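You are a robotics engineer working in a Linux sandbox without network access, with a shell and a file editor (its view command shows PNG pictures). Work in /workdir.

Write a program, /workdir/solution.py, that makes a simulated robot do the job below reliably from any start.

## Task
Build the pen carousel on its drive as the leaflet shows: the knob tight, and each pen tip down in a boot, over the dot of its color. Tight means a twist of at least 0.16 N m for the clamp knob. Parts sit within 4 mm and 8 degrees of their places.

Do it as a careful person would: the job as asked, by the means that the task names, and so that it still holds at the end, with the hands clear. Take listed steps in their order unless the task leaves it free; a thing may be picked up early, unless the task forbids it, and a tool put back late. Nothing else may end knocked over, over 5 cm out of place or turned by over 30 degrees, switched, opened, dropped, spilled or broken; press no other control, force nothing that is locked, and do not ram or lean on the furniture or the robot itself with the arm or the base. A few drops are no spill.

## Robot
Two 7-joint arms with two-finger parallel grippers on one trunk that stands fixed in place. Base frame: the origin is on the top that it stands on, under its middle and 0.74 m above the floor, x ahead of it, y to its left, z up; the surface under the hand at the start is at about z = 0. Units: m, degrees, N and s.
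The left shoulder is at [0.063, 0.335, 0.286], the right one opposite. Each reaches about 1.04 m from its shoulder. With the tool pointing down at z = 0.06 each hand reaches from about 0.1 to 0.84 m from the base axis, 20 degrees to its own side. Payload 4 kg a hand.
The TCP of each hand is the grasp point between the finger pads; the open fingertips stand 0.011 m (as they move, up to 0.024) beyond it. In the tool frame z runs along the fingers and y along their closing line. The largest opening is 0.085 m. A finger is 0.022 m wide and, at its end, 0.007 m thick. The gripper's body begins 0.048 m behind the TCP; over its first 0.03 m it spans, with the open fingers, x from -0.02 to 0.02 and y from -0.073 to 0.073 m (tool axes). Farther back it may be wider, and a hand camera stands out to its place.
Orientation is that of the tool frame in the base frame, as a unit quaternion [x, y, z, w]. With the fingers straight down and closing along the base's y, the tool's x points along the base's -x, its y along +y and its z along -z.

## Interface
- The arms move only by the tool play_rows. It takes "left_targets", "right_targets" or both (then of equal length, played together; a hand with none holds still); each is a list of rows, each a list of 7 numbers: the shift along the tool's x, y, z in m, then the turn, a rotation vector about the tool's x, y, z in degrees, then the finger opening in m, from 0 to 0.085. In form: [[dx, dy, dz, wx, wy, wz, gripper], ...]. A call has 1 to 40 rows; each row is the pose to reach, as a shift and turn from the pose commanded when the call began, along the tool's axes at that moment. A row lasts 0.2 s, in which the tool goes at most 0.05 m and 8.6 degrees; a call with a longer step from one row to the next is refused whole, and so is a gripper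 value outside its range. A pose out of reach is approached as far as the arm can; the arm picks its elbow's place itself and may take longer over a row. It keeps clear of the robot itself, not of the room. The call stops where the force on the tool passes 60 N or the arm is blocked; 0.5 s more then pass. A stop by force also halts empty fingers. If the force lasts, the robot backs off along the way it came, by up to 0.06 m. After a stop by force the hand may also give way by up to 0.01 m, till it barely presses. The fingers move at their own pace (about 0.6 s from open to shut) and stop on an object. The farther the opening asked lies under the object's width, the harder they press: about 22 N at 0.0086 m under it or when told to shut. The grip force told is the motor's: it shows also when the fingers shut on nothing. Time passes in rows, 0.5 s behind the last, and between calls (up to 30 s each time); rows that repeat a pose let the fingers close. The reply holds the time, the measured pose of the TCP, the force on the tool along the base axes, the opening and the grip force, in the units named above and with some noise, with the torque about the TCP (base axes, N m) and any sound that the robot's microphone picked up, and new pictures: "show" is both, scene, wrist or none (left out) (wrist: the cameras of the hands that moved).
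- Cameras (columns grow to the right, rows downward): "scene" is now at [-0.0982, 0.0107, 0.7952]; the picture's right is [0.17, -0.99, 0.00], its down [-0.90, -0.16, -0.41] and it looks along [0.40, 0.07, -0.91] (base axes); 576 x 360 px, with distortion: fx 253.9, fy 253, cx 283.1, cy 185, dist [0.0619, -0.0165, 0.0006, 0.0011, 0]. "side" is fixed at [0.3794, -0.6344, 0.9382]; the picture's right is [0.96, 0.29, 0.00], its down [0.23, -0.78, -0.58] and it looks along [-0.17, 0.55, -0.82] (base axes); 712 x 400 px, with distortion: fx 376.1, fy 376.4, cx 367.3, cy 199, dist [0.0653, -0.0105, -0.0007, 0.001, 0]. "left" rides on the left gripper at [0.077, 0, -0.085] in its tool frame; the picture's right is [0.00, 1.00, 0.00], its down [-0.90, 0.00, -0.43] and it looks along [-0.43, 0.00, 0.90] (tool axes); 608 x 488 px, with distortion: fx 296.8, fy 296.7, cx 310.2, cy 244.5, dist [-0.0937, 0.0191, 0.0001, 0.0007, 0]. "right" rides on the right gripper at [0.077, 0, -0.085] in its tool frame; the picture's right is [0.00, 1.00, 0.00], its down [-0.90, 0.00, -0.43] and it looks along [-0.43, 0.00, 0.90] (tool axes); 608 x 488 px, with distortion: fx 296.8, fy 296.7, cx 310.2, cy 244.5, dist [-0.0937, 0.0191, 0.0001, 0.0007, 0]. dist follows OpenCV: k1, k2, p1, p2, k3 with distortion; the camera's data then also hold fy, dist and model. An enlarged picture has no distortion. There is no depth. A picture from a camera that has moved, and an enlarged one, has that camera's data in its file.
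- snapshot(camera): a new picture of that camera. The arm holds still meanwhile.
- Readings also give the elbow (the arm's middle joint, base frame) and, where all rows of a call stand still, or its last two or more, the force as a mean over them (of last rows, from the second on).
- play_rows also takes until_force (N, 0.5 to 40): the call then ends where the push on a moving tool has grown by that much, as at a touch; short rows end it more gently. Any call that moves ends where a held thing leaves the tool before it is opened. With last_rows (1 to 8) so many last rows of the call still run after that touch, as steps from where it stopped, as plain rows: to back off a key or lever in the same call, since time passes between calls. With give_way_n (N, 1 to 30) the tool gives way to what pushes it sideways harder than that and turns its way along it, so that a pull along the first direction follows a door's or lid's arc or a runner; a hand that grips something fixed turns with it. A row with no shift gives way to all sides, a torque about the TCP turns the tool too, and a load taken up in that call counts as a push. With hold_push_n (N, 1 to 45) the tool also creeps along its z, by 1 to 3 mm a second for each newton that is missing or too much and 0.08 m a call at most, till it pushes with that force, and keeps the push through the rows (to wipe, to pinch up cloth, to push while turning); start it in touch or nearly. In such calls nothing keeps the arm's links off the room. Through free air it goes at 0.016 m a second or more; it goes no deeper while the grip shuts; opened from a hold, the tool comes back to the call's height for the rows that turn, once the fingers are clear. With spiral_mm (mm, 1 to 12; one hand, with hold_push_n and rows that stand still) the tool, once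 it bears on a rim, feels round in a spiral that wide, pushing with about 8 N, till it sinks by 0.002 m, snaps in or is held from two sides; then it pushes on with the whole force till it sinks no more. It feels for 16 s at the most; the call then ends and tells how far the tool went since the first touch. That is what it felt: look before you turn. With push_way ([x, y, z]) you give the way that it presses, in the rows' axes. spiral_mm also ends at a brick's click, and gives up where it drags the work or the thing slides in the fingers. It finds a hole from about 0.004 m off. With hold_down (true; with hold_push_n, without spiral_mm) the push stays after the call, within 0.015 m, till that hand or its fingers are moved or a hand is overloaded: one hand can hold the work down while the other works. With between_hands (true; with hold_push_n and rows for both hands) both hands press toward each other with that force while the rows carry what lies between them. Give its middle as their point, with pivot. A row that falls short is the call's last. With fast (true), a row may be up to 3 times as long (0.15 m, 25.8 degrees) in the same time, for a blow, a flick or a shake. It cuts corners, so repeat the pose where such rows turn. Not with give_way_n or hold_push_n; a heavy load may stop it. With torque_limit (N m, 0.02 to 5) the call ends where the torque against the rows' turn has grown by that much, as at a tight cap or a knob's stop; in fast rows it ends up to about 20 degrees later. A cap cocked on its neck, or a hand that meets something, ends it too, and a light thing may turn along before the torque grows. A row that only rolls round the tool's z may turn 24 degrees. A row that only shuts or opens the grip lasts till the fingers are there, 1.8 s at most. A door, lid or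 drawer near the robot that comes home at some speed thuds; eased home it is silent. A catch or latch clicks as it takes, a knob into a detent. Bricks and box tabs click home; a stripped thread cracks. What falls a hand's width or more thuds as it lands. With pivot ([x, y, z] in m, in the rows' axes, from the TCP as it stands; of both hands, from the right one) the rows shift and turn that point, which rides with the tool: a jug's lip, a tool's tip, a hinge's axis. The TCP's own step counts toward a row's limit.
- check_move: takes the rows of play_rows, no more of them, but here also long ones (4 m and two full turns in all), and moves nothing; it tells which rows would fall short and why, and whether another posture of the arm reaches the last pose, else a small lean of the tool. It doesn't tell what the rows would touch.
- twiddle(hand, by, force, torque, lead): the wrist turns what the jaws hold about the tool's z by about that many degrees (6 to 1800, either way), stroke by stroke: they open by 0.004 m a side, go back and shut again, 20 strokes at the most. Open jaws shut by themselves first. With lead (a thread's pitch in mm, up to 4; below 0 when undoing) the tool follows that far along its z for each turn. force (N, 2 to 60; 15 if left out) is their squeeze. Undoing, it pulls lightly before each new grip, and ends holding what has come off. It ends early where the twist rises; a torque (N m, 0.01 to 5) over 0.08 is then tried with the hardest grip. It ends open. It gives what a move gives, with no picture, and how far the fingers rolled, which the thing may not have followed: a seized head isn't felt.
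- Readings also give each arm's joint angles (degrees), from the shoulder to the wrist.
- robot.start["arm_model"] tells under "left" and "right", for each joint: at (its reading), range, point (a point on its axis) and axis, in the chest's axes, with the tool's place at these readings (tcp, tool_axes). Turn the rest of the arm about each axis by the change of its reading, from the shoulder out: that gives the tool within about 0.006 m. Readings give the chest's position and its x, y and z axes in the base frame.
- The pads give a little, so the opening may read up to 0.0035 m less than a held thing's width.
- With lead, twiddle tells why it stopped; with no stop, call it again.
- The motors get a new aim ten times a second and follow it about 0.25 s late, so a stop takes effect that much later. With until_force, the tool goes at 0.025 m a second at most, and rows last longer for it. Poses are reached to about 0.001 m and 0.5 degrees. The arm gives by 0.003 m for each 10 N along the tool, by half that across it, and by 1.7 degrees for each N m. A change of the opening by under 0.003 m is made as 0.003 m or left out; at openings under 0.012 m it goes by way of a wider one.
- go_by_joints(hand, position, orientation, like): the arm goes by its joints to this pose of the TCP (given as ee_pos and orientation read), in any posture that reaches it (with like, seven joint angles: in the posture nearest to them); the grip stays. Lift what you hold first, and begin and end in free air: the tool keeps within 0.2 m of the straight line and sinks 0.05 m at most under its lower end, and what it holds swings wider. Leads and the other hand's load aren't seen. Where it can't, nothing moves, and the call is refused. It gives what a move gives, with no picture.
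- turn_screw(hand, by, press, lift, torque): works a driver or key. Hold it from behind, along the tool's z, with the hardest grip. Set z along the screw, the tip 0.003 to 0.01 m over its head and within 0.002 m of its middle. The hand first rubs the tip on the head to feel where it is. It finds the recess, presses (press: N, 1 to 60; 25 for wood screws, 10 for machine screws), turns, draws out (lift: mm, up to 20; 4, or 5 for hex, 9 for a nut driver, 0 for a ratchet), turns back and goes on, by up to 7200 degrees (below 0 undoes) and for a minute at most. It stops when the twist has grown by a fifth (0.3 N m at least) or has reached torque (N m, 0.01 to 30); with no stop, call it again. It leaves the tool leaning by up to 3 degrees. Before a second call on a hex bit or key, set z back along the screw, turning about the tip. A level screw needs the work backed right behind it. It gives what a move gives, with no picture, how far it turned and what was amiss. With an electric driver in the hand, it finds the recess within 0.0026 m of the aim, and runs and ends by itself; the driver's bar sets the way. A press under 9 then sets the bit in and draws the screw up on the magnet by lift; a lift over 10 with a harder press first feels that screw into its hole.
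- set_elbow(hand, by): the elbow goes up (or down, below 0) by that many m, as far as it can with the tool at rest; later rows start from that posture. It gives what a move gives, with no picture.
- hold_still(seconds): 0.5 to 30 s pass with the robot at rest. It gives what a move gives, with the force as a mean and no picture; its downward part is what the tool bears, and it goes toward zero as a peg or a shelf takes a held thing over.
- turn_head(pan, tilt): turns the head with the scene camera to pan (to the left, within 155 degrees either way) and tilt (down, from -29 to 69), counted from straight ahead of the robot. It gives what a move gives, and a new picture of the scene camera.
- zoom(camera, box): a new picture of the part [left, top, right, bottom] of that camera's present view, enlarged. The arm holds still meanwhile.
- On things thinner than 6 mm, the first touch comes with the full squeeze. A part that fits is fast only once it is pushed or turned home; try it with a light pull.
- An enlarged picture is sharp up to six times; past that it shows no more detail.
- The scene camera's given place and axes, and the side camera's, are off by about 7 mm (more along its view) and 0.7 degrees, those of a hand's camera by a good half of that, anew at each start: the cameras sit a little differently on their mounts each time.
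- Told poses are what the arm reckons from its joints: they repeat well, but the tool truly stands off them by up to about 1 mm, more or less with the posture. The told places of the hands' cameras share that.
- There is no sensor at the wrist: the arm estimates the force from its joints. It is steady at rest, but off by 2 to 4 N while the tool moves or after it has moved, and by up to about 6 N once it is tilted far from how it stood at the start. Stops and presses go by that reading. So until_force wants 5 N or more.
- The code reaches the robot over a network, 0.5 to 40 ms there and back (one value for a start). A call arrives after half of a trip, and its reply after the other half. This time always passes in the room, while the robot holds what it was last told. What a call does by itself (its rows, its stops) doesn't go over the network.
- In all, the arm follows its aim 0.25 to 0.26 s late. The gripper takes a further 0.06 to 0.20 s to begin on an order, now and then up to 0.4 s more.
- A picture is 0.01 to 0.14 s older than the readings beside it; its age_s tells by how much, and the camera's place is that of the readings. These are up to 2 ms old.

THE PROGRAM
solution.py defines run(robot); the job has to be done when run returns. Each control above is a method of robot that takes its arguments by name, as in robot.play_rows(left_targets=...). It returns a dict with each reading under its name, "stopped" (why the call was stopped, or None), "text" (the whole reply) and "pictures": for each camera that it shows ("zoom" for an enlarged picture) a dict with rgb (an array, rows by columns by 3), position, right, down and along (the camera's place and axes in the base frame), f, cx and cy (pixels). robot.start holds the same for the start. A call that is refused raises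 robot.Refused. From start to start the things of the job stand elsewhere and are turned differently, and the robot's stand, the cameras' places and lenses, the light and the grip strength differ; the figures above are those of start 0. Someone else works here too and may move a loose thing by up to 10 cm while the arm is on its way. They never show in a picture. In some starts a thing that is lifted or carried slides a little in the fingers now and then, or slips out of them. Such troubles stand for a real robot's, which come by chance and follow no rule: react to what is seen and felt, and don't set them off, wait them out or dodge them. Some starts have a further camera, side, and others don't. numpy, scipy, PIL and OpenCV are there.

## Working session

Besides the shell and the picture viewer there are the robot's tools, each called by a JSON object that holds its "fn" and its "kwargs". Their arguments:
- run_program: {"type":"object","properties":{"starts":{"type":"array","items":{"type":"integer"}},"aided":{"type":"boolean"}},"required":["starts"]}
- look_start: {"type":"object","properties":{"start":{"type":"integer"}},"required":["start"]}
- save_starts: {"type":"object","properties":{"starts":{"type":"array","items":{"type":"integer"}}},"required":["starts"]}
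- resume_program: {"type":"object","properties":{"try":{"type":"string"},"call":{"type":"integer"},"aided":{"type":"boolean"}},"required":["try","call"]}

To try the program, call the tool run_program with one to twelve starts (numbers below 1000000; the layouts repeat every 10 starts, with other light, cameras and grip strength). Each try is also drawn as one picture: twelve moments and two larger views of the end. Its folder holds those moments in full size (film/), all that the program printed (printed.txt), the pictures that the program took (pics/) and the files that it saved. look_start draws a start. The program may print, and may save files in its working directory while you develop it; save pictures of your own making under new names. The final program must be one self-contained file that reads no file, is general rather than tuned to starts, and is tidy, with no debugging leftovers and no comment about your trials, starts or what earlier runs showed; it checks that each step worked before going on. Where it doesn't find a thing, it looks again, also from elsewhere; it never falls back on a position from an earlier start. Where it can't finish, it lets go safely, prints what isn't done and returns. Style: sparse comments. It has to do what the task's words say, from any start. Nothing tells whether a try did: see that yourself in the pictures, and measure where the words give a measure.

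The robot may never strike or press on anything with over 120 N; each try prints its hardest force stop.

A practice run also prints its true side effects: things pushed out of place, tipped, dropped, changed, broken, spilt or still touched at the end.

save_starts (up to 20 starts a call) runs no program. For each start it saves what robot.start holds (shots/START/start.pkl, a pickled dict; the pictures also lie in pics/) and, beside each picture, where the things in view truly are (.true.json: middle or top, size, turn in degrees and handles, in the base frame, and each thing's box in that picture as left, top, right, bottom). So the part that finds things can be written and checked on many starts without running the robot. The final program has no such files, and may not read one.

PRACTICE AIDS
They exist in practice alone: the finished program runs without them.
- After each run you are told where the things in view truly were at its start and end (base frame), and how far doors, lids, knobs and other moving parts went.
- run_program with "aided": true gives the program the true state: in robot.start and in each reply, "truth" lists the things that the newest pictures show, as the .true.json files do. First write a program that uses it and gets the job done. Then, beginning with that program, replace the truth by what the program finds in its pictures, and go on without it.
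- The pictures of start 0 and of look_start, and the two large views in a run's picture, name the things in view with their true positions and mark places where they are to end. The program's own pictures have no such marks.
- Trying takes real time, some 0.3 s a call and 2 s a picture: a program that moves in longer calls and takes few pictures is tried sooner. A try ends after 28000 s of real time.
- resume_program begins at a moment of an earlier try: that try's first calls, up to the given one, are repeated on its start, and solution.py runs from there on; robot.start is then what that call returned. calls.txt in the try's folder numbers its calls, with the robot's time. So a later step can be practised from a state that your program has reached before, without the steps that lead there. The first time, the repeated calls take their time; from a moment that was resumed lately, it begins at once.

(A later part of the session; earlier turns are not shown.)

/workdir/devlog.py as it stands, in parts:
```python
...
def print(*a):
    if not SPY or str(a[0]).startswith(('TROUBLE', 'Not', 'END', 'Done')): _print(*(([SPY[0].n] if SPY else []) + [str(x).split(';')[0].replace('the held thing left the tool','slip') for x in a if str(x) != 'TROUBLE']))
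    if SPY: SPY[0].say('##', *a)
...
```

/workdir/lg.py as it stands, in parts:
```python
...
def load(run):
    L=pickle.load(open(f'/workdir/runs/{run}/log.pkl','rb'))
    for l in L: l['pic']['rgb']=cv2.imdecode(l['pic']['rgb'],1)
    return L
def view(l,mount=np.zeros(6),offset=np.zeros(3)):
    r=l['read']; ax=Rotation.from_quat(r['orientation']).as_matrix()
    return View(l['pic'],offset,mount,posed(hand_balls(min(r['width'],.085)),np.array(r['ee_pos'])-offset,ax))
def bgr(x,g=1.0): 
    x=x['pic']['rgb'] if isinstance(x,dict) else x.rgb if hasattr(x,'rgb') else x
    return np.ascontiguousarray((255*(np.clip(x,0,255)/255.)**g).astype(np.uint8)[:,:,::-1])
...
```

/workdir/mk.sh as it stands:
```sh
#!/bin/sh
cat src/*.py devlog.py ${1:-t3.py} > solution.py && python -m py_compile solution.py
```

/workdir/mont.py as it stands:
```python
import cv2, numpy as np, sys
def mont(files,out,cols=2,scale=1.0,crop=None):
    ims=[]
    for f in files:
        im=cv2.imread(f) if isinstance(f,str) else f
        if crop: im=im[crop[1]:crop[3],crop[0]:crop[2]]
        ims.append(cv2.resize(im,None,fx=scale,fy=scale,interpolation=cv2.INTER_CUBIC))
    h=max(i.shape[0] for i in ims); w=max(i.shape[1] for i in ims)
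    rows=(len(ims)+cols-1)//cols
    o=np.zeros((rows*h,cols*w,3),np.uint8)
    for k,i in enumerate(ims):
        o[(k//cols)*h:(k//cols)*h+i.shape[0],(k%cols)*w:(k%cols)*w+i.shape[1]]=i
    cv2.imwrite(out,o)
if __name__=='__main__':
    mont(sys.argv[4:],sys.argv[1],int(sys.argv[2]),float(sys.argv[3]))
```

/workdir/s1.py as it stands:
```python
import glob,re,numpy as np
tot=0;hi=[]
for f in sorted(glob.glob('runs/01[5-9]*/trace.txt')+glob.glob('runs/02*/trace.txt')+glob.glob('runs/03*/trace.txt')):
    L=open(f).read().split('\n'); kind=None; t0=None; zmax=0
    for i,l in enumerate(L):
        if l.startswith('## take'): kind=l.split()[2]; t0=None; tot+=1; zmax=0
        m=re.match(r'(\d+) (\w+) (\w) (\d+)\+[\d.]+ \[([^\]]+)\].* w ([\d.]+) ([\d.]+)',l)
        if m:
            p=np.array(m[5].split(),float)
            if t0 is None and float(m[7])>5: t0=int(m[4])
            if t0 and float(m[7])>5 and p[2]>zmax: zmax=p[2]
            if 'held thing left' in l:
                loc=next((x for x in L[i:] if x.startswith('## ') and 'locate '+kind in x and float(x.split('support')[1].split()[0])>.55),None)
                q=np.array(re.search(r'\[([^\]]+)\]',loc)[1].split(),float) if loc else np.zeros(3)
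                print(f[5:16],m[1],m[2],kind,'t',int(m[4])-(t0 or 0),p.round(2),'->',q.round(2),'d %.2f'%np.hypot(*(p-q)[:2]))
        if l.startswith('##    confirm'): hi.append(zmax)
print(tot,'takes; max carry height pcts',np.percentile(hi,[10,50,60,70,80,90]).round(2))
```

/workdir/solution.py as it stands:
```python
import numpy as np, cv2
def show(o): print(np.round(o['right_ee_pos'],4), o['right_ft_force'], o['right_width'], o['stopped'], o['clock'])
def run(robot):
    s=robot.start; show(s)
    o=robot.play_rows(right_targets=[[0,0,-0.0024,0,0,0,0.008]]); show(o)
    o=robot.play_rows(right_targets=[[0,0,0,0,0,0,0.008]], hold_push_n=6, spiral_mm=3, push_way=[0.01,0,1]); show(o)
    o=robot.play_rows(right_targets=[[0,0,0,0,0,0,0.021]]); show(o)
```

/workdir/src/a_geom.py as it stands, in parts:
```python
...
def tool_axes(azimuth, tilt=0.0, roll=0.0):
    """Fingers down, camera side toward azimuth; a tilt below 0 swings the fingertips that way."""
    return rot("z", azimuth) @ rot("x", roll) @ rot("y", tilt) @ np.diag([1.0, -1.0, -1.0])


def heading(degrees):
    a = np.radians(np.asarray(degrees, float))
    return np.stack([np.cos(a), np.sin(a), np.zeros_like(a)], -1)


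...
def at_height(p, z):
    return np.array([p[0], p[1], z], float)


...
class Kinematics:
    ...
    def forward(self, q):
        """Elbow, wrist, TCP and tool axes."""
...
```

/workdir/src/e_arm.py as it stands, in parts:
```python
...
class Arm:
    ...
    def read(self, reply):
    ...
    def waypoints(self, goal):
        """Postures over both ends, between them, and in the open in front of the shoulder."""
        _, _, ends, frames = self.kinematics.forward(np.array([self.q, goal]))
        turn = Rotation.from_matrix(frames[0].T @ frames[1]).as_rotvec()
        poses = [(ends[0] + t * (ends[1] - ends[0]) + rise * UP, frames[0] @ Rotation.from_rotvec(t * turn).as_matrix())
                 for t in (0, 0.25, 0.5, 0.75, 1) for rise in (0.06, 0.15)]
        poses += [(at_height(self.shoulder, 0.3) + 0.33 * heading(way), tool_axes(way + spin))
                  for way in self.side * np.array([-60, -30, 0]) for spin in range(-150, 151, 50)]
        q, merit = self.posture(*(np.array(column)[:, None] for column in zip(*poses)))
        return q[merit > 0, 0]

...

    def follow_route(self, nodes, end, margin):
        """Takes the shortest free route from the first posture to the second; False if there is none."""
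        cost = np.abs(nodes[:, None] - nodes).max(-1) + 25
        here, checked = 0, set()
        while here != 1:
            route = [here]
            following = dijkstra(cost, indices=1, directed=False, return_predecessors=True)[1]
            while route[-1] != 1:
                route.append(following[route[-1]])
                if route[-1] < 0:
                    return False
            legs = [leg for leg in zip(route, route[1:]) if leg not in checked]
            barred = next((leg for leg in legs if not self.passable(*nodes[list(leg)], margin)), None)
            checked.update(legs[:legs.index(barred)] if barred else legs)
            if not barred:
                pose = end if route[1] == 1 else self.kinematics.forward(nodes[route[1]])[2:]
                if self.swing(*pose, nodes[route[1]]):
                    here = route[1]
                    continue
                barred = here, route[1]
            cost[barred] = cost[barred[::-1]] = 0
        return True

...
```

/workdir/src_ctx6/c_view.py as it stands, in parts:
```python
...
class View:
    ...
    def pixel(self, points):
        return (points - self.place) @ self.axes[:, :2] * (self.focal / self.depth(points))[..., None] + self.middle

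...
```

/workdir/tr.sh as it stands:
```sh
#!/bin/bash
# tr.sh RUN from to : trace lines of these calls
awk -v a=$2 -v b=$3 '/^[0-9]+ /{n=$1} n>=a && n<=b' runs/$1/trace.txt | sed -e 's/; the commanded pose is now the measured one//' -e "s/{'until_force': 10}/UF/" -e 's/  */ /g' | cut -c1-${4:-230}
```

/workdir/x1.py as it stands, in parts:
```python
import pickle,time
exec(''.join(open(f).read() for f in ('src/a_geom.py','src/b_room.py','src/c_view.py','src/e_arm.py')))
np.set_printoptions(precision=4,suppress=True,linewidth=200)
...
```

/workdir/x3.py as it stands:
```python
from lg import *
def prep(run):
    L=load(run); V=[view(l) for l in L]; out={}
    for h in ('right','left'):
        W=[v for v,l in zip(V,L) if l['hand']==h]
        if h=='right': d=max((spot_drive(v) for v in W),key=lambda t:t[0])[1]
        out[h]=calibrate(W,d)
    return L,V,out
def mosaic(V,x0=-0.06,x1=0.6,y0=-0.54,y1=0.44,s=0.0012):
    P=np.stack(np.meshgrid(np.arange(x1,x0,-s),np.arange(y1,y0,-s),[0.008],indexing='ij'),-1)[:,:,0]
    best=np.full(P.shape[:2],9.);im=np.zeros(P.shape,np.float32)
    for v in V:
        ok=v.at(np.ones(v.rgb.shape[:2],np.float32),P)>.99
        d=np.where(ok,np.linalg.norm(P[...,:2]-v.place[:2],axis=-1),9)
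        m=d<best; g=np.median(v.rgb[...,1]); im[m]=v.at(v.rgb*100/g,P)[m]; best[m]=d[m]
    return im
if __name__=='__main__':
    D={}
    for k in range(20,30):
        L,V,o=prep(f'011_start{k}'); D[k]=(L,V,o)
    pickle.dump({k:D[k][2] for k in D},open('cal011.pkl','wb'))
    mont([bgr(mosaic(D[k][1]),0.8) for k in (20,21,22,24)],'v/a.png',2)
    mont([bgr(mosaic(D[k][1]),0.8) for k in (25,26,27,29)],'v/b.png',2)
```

```bash
cd /workdir; cat x10.py; cat sim.py; cat x7.py
```

```text
# whole job on the kinematic stand-in
from x9 import *
import types
class Dry(Builder):
    def survey(s): pass
    def track(s,views,part): return True
    def check_colour(s,*a): pass
    def sight(s,*a): pass
    def look_at_load(s,arm): return True
    def look_at_carrier(s,arm): pass
    def confirm(s,arm,part): part.p[2]=FITS[part.kind].seat; part.fitted=True
    def review(s,kind): return len(s.circle(at_height(s.drive,.05)))==3
    def tighten(s): next(p for p in s.room.parts if p.kind=='knob').p[2]=.09
Arm.look=Arm.zoom=lambda s,*a:types.SimpleNamespace(place=s.p+s.axes@LENS)
for k in map(int,sys.argv[1:]):
    job=setup(k,Dry); job.robot.arms={a.name:a for a in job.arms}; t=time.time()
    for a in job.arms: a.palette=types.SimpleNamespace(dots=pickle.load(open(f'v/room{k}.pkl','rb'))['dots'])
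    try: job.build()
    except Trouble as e: print('FAILED',e)
    print('layout',k,'calls',job.robot.n,'clock',round(job.robot.o['clock']),'cpu',round(time.time()-t))
# kinematic stand-in for the robot, to test planning offline
import pickle, numpy as np
from scipy.spatial.transform import Rotation
class Fake:
    class Refused(Exception): pass
    def __init__(s,k):
        s.start=pickle.load(open(f'/workdir/shots/{k}/start.pkl','rb')); s.o=dict(s.start); s.n=0; s.arms={}
    def go_by_joints(s,hand,position,orientation,like):
        o=s.o=dict(s.o); o['clock']+=np.abs(np.array(like)-o[hand+'_joint angles']).max()/20+.5
        o[hand+'_ee_pos']=position; o[hand+'_orientation']=orientation; o[hand+'_joint angles']=like; s.n+=1; o['stopped']=None
        return o
    def play_rows(s,left_targets=None,right_targets=None,**kw):
        hand='left' if left_targets else 'right'; rows=np.array(left_targets or right_targets); o=s.o=dict(s.o); s.n+=1
        d=np.diff(np.vstack([np.zeros(7),rows]),axis=0); assert np.linalg.norm(d[:,:3],axis=1).max()<=.05 and np.linalg.norm(d[:,3:6],axis=1).max()<=8.6 and len(rows)<=40 and 0<=rows[-1,6]<=.085
        R=Rotation.from_quat(o[hand+'_orientation']); p=np.array(o[hand+'_ee_pos'])+R.apply(rows[-1,:3]); R=R*Rotation.from_rotvec(rows[-1,3:6],degrees=True)
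        q,room=s.arms[hand].kinematics.inverse(p+np.zeros((37,1)),R.as_matrix(),np.linspace(-90,90,37)); i=np.abs(q-o[hand+'_joint angles']).max(1).argmin()
        if room[i].min()<0: print('   !! joint limit',q[i].round())
        w=rows[-1,6]; 
        if abs(w-o[hand+'_width'])>1e-6 and not (o[hand+'_finger_force']>2 and w<o[hand+'_width']):
            shut=w<o[hand+'_width']-.004 and np.abs(rows[-1,:3]).max()<1e-6
            o[hand+'_finger_force']=20 if shut else 0; o[hand+'_width']=w+(.002 if shut and (abs(w-.012)<1e-5 or w==0) else .008 if shut else 0)
        o[hand+'_ee_pos']=p.tolist(); o[hand+'_orientation']=R.as_quat().tolist(); o[hand+'_joint angles']=q[i].tolist(); o['clock']+=.2*len(rows)+.5; o['stopped']=None
        return o
    def twiddle(s,**kw):
        o=s.o=dict(s.o); o['stopped']='the twist at the wrist rose'; o['text']='fingers rolled: 2.0'; return o
from lg import *
from sim import Fake
from x3 import mosaic
def world(run,k,cls=None):
    L=load(run); job=(cls or Lookout)(Fake(k%10)); V=[]
    for arm in job.arms: job.park(arm)
    for arm in job.arms[::-1]:
        W=[view(l) for l in L[:18] if l['hand']==arm.name]
        rough=job.drive if job.drive is not None else max(map(spot_drive,W[:6]),key=lambda t:t[0])[1]
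        assert job.adjust(arm,W[:6],W[6:],rough); V+=W[:6]
    job.map_room(V)
    return L,V,job
def picture(job,V):
    im=bgr(mosaic(V,x0=-.1),.8); px=lambda s:(np.c_[.44-s[:,1],.6-s[:,0]]/.0012).astype(np.int32)
    for p in job.room.parts:
        for s in p.solids(): cv2.polylines(im,[cv2.convexHull(px(s))],True,(0,255,255))
        cv2.putText(im,'%s %.2f'%(p.kind[:2] if p.dot is None else 'pu or br ye bk re gr bl'.split()[p.dot],p.score),(int((.44-p.p[1])/.0012)+12,int((.6-p.p[0])/.0012)),0,.4,(255,255,255))
    for b in job.room.fixtures+job.room.posts: cv2.polylines(im,[cv2.convexHull(px(rim(b,0)))],True,(255,0,255))
    for u in px(GRID[job.room.to_unknown==0][::3]): cv2.circle(im,tuple(u.tolist()),1,(0,0,255),-1)
    return im
if __name__=='__main__':
    ims=[]
    for k in map(int,sys.argv[1:]):
        t=time.time(); L,V,job=world(f'012_start{k}',k); P=job.room.parts
        print(k,round(time.time()-t),round(job.room.wall,2),round(job.flats),{n:sum(p.kind==n for p in P) for n in SHAPES},' '.join('%d:%.2f/%.2f'%(p.dot,p.unlike[p.dot],np.delete(p.unlike,p.dot).min()) for p in sorted((p for p in P if p.kind=='pen'),key=lambda p:p.dot)))
        if k==30: print(job.arms[0].palette.dots)
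        ims.append(picture(job,V))
        r=job.room; pickle.dump(dict(fixtures=r.fixtures,wall=r.wall,to_unknown=r.to_unknown,drive=job.drive,flats=job.flats,dots=job.arms[0].palette.dots,parts=[(p.kind,p.p,p.axes,p.dot) for p in P]),open(f'v/room{k%10}.pkl','wb'))
    mont(ims[:4],'v/a.png',2)
```

```bash
cd /workdir; python - <<'E'
def sub(f,a,b):
    s=open(f).read(); assert s.count(a)==1,(f,a,s.count(a)); open(f,'w').write(s.replace(a,b))
sub('sim.py',"""        o=s.o=dict(s.o); o['clock']+=np.abs(np.array(like)""","""        if s.o[hand+'_finger_force']>2:
            a=np.array(s.o[hand+'_joint angles']); n=int(np.abs(np.array(like)-a).max()/2)+1; s.zs+=list(s.arms[hand].kinematics.forward(np.linspace(a,like,n))[2][:,2])
        o=s.o=dict(s.o); o['clock']+=np.abs(np.array(like)""")
sub('sim.py',"s.n=0; s.arms={}","s.n=0; s.arms={}; s.zs=[]")
sub('x10.py',"'cpu',round(time.time()-t))","'cpu',round(time.time()-t),'carry s',len(job.robot.zs)//10,'z pct',np.percentile(job.robot.zs,[25,50,75,90,99]).round(2),'s over .2:',(np.array(job.robot.zs)>.2).sum()//10)")
E
./mk.sh; head -20 x9.py; head -12 lg.py; (python x10.py 1 4 | grep -E "^layout|FAILED|TROUB|!!" > /tmp/a1 &  python x10.py 3 9 | grep -E "^layout|FAILED|TROUB|!!" > /tmp/a2; wait); cat /tmp/a1 /tmp/a2
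```

```text
# offline planner check over saved rooms
from lg import *
from sim import Fake
def setup(k,cls):
    job=cls(Fake(k)); 
    for arm in job.arms: job.park(arm)
    d=pickle.load(open(f'v/room{k}.pkl','rb')); r=job.room
    r.fixtures,r.wall,r.to_unknown,r.unknown_top=d['fixtures'],d['wall'],d['to_unknown'],.3; job.drive,job.flats=d['drive'],d['flats']
    r.parts=[]; r.rack=next(b for b in r.fixtures if b[6]==RACK_TOP)
    if r.fixtures[1][6]>.1: r.fixtures[1:2]=[block(job.drive, 0.09, 0, (0.006, 0.006), job.flats), block(job.drive, 0.102, 0.003)]
    for kind,p,axes,dot in d['parts']:
        x=Part(kind,p,axes); x.dot=dot; r.parts.append(x)
    return job
def tilt(a): return np.degrees(np.arctan2(a[2,0],-a[2,2]))
SEATS=[Seat('wheel',None)]+[Seat('boot',k) for k in range(8)]+[Seat(n,None) for n in('sleeve','guide','knob')]+[Seat('pen',k) for k in(1,0,7,6,3,2,5,4)]
if __name__=='__main__':
  for k in map(int,sys.argv[1:]):
    job=setup(k,Planner); print('layout',k)
    for seat in SEATS:
        t=time.time()
import pickle,glob,time,sys
from mont import mont
exec(''.join(open(f).read() for f in sorted(glob.glob('/workdir/src/*.py'))))
np.set_printoptions(precision=4,suppress=True,linewidth=200)
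def load(run):
    L=pickle.load(open(f'/workdir/runs/{run}/log.pkl','rb'))
    for l in L: l['pic']['rgb']=cv2.imdecode(l['pic']['rgb'],1)
    return L
def view(l,mount=np.zeros(6),offset=np.zeros(3)):
    r=l['read']; ax=Rotation.from_quat(r['orientation']).as_matrix()
    return View(l['pic'],offset,mount,posed(hand_balls(min(r['width'],.085)),np.array(r['ee_pos'])-offset,ax))
def bgr(x,g=1.0): 
layout 1 calls 318 clock 631 cpu 90 carry s 95 z pct [0.12 0.17 0.21 0.25 0.3 ] s over .2: 26
layout 3 calls 262 clock 520 cpu 59 carry s 77 z pct [0.13 0.17 0.23 0.27 0.3 ] s over .2: 29
layout 9 calls 321 clock 622 cpu 101 carry s 95 z pct [0.11 0.14 0.19 0.24 0.29] s over .2: 19Traceback (most recent call last):
  File "/workdir/x10.py", line 16, in <module>
    job=setup(k,Dry); job.robot.arms={a.name:a for a in job.arms}; t=time.time()
  File "/workdir/x9.py", line 7, in setup
    d=pickle.load(open(f'v/room{k}.pkl','rb')); r=job.room
                  ~~~~^^^^^^^^^^^^^^^^^^^^^^^
FileNotFoundError: [Errno 2] No such file or directory: 'v/room4.pkl'
```

```bash
cd /workdir; python - <<'E'
def sub(f,a,b):
    s=open(f).read(); assert s.count(a)==1,(f,a,s.count(a)); open(f,'w').write(s.replace(a,b))
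sub('src/e_arm.py','''                 for t in (0, 0.25, 0.5, 0.75, 1) for rise in (0.06, 0.15)]
        poses += [(at_height(self.shoulder, 0.3) + 0.33 * heading(way), tool_axes(way + spin))
                  for way in self.side * np.array([-60, -30, 0]) for spin in range(-150, 151, 50)]
''','''                 for t in (0, 0.25, 0.5, 0.75, 1) for rise in (0.025, 0.06, 0.15)]
        poses += [(at_height(self.shoulder, z) + out * heading(way), tool_axes(way + spin)) for out, z in ((0.33, 0.3), (0.36, 0.17))
                  for way in self.side * np.array([-60, -30, 0]) for spin in range(-150, 151, 50)]
''')
sub('src/e_arm.py','''    def follow_route(self, nodes, end, margin):
        """Takes the shortest free route from the first posture to the second; False if there is none."""
        cost = np.abs(nodes[:, None] - nodes).max(-1) + 25
''','''    def lengths(self, nodes):
        """The length of the way between any two postures; a high way counts more with a load, which could fall far."""
        steps = nodes - nodes[:, None]
        turn = np.abs(steps).max(-1)
        if self.load is not None:
            heights = self.kinematics.forward(nodes[:, None] + np.multiply.outer([0.2, 0.5, 0.8], steps))[2][..., 2]
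            turn *= 1 + 25 * np.maximum(heights - 0.17, 0).mean(0)
        return turn + 25

    def follow_route(self, nodes, end, margin):
        """Takes the shortest free route from the first posture to the second; False if there is none."""
        cost = self.lengths(nodes)
''')
sub('src/e_arm.py',"[:120]","[:140]")
E
(python x10.py 1 8 | grep -E "^layout|FAILED|TROUB|!!" > /tmp/a1 &  python x10.py 3 9 | grep -E "^layout|FAILED|TROUB|!!" > /tmp/a2; wait); cat /tmp/a1 /tmp/a2
```

```text
layout 1 calls 319 clock 625 cpu 86 carry s 96 z pct [0.11 0.14 0.16 0.18 0.21] s over .2: 2
layout 8 calls 339 clock 663 cpu 103 carry s 92 z pct [0.11 0.13 0.16 0.17 0.19] s over .2: 0
layout 3 calls 264 clock 527 cpu 58 carry s 84 z pct [0.11 0.14 0.16 0.18 0.22] s over .2: 2
layout 9 calls 322 clock 634 cpu 109 carry s 101 z pct [0.11 0.14 0.16 0.18 0.24] s over .2: 4
```

```bash
cd /workdir; python - <<'E'
from lg import *
L=load('022_start84'); ims=[]
for i in (249,250,251,255):
    v=view(L[i],np.array([-0.0007,0.0009,-0.0049,0.0007,0.0101,-0.0047])); im=bgr(L[i],.6)
    for r,z,c in ((.05,0,(0,255,255)),(.05,.04,(0,0,255)),(.05,.08,(255,0,0))):
        cv2.polylines(im,[v.pixel(r*ROUND+z*UP).astype(np.int32)],True,c)
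    print(i,v.place, v.axes[:,2]); ims.append(cv2.resize(im,(500,401)))
ims.append(cv2.resize(cv2.imread('start0/pics/000_side.png')[100:400,0:374],(500,401)))
mont(ims,'v/a.png',3)
E
```

```text
249 [ 0.185  -0.046   0.2313] [-0.6491 -0.0113 -0.7606]
250 [ 0.1529 -0.1359  0.2316] [-0.5023  0.4101 -0.7613]
251 [0.1066 0.0581 0.2425] [-0.1793 -0.2838 -0.942 ]
255 [ 0.2627 -0.1485  0.4156] [-0.577  -0.0119 -0.8167]
```

View /workdir/v/a.png

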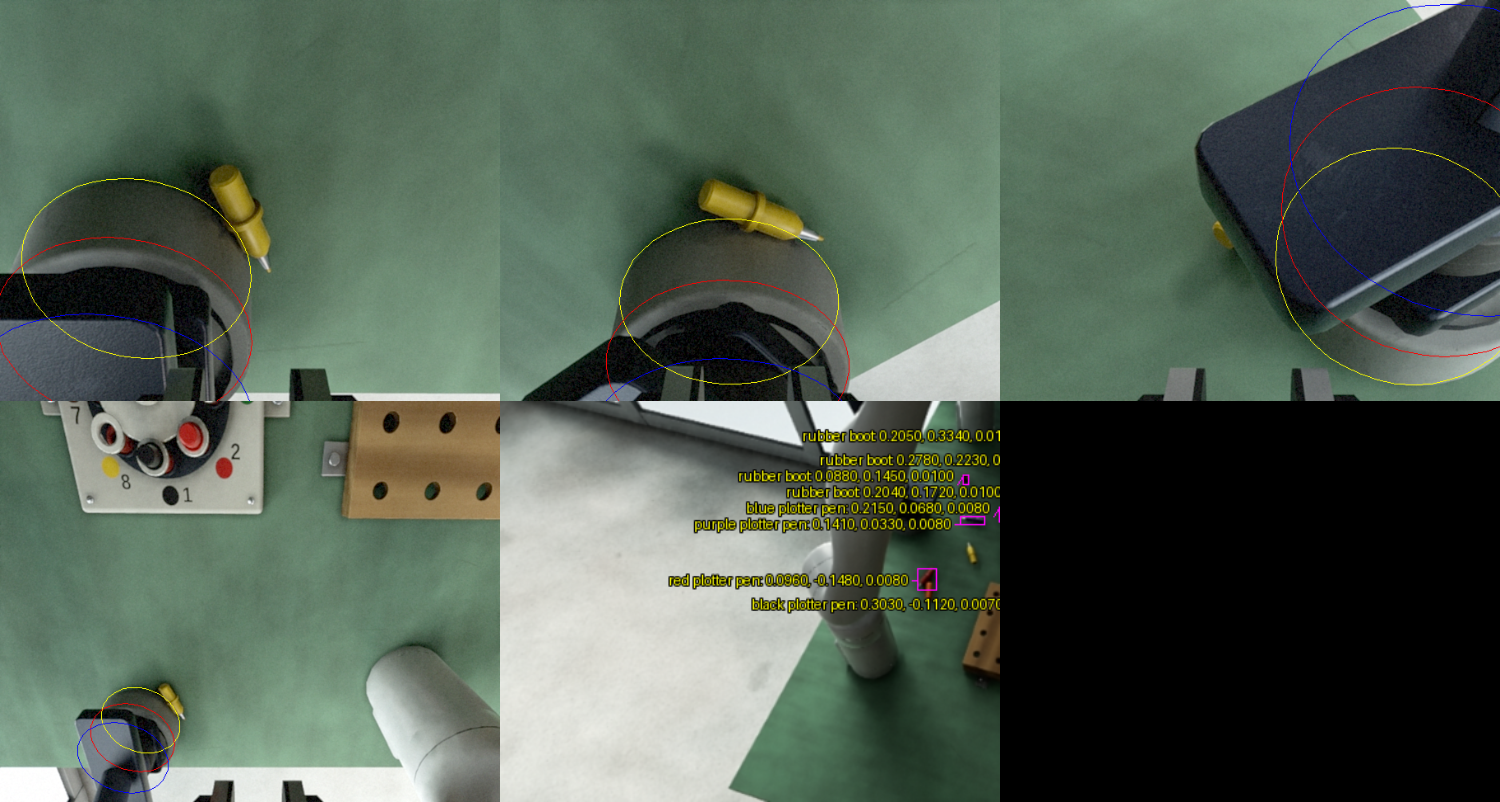

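```bash
cd /workdir; ./tr.sh 022_start80 370 470 150 | grep -E "^##|UF|play.* \(1, \[0.0, 0.0, 0.0" | grep -v -E "colour|carrier" | sed -e 's/q \[[^]]*\]//' | cut -c1-140 | head -60
```

```text
370 play l 846+1.0 [ 0.3369 -0.0197 0.1102]  F [-1.4, 0.8, 1.5] w 0.0168 0.1 (1, [0.0, 0.0, 0.0, 17.0]) 
## confirm pen [-0.005 -0.1391 -0.0539] 0.94
## track pen [-0.484 0.0449 0. ] 0.78 0.78 
## track pen [ 0.5904 -0.4624 -0. ] 0.81 0.86 
## nudge 6 left cost 8.8 [ 0.2982 -0.0928 0.0082] 0.005 [0.0057 0.0082 0. ] [ 0.2977 -0.0883 0.0408] 0
376 play l 856+3.6 [ 0.296 -0.0919 0.1263]  F [-1.3, 2.1, 1.5] w 0.0 30.7 (1, [0.0, 0.0, 0.0, 0.0]) 
378 play l 859+1.9 [ 0.298 -0.0879 0.0402]  F [0.8, 0.2, 3.3] w 0.0 30.5 (7, [0.0, 0.0, 35.0, 0.0]) UF 
## track pen [-2.3944 -2.7405 -0. ] 0.63 0.77 
## track pen [0.2547 0.2267 0. ] 0.68 0.69 
## track pen [0.3021 0.3509 0. ] 0.80 0.8 
## nudge 6 right cost 8.8 [ 0.2983 -0.0921 0.0082] 0.005 [0.0058 0.0082 0. ] [ 0.2979 -0.0875 0.0408] 0
387 play r 879+3.4 [ 0.2979 -0.0876 0.1258]  F [0.0, 0.1, -0.8] w 0.0 30.7 (1, [0.0, 0.0, 0.0, 0.0]) 
389 play r 882+2.1 [ 0.298 -0.0874 0.0408]  F [-0.7, 0.1, 0.2] w 0.0 31.1 (8, [0.0, 0.0, 35.0, 0.0]) UF 
## track pen [2.5724 5.6063 0. ] 0.17 0.69 
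## track pen [-0.2617 -0.3727 0. ] 0.79 0.8 
## track pen [-0.0511 -0.3764 -0. ] 0.79 0.79 
## take pen 6 right cost 7.3 [ 0.303 -0.0836 0.0082] 0.012 0.019 0
398 play r 895+2.1 [ 0.3237 -0.0943 0.0348]  F [0.2, 0.9, 1.7] w 0.0189 0.0 (8, [0.0, 0.0, 35.0, 19.0]) UF 
399 play r 897+1.8 [ 0.3241 -0.0938 0.0362]  F [1.0, -1.0, 2.2] w 0.0041 0.3 (1, [0.0, 0.0, 0.0, 4.0]) 
## TROUBLE the fingers didn't get the green pen
400 play r 898+0.9 [ 0.3242 -0.0939 0.0358]  F [0.1, -0.1, 1.3] w 0.0104 0.4 (1, [0.0, 0.0, 0.0, 10.1]) 
## track pen [-3.7817 -5.1754 0. ] 0.40 0.55 
## TROUBLE the green pen isn't where it was
## hunt pen 6 [ 0.299 -0.0899 0.01 ] 3
## track pen [-0.0719 0.5993 -0.872 ] 0.78 0.79 
## track pen [-0.2089 0.147 0. ] 0.80 0.8 
## nudge 6 left cost 9.0 [ 0.2982 -0.0883 0.0082] 0.005 [0.0033 0.0094 0. ] [ 0.2994 -0.085 0.0408] 0
416 play l 934+2.9 [ 0.3347 -0.1009 0.1115]  F [0.0, 2.6, 0.8] w 0.0 30.4 (1, [0.0, 0.0, 0.0, 0.0]) 
418 play l 937+2.1 [ 0.2994 -0.0846 0.041 ]  F [0.3, 1.2, 3.4] w 0.0 30.4 (8, [0.0, 0.0, 35.0, 0.0]) UF 
## track pen [ 0.505 1.8057 -0. ] 0.80 0.82 
## track pen [0.2923 0.3603 0. ] 0.81 0.81 
## track pen [ 0.6101 -0.1503 0. ] 0.88 0.88 
## take pen 6 left cost 6.8 [ 0.3003 -0.0824 0.0082] 0.012 0.019 0
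427 play l 950+2.1 [ 0.323 -0.088 0.0346]  F [0.5, 1.3, 4.5] w 0.0189 0.2 (8, [0.0, 0.0, 35.0, 19.0]) UF 
428 play l 952+1.9 [ 0.3233 -0.0888 0.0358]  F [0.1, 0.6, 6.6] w 0.0 27.9 (1, [0.0, 0.0, 0.0, 4.0]) 
## TROUBLE the fingers didn't get the green pen
429 play l 954+1.2 [ 0.3229 -0.0881 0.0359]  F [-0.5, 0.8, 4.9] w 0.0 0.1 (1, [0.0, 0.0, 0.0, 6.0]) 
## track pen [-3.5641 -5.0358 -0. ] 0.38 0.59 
## TROUBLE the green pen isn't where it was
433 play l 962+1.2 [ 0.3234 -0.0884 0.1191]  F [-0.3, 1.7, 3.4] w 0.0121 0.0 (1, [0.0, 0.0, 0.0, 12.0]) 
## hunt pen 6 [ 0.2948 -0.0859 0.01 ] 3
## track pen [ 0.5519 -0.5256 -0. ] 0.83 0.83 
## track pen [-0.5739 0.164 0. ] 0.83 0.83 
## take pen 6 left cost 9.3 [ 0.2938 -0.0868 0.0094] 0.012 0.016 0
446 play l 996+2.2 [ 0.2712 -0.0812 0.0263]  F [-0.2, 0.8, 3.1] w 0.016 0.1 (8, [0.0, 4.9, 34.7, 16.0]) UF 
447 play l 997+0.9 [ 0.2713 -0.0817 0.0265]  F [-0.2, 0.4, 3.0] w 0.0121 25.4 (1, [0.0, 0.0, 0.0, 4.0]) 
## lay [0.45 0.18 0.0089] cost 2.5
451 play l 1006+3.5 [0.4501 0.1611 0.0308]  F [0.5, 1.0, 3.7] w 0.0121 25.7 (15, [14.6, 0.0, 68.5, 4.0]) UF 
452 play l 1008+1.0 [0.4502 0.1612 0.0307]  F [0.5, 0.9, 3.8] w 0.0207 0.1 (1, [0.0, 0.0, 0.0, 20.1]) 
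## track pen [ 3.8406 -3.0613 0. ] 0.40 0.86 
## take pen 6 left cost 1.2 [0.4538 0.1769 0.0082] 0.012 0.024 -45
460 play l 1022+2.1 [0.4545 0.2034 0.0266]  F [0.3, -0.8, 4.8] w 0.0236 0.0 (8, [24.7, 0.0, 24.7, 24.0]) UF 
461 play l 1023+0.9 [0.4546 0.2034 0.0265]  F [0.3, -0.9, 4.9] w 0.0121 27.7 (1, [0.0, 0.0, 0.0, 4.0]) 
## load pen [ 0.1604 -0.294 0.1268] 0.75 [ 2.7655 1.2866 -3.5081] 0.91
## pen [-0.7751 0.5305 0.6645] [ 0.7988 0.9368 -0.9975] 0.94
468 play l 1037+3.7 [ 0.3102 -0.0287 0.109 ]  F [-1.6, 0.6, 2.3] w 0.0121 27.7 (16, [-46.1, 0.2, 65.4, 4.0]) UF 
## seat Seat(kind='pen', dot=6) fall 2.5 cost 0.4 [ 0.2377 0.268 -0.5277]
469 play l 1038+1.0 [ 0.31 -0.0288 0.1089]  F [-1.1, 1.0, 0.8] w 0.0168 0.1 (1, [0.0, 0.0, 0.0, 17.0]) 
```

```bash
cd /workdir; ./mk.sh
```

```text
(no output)
```

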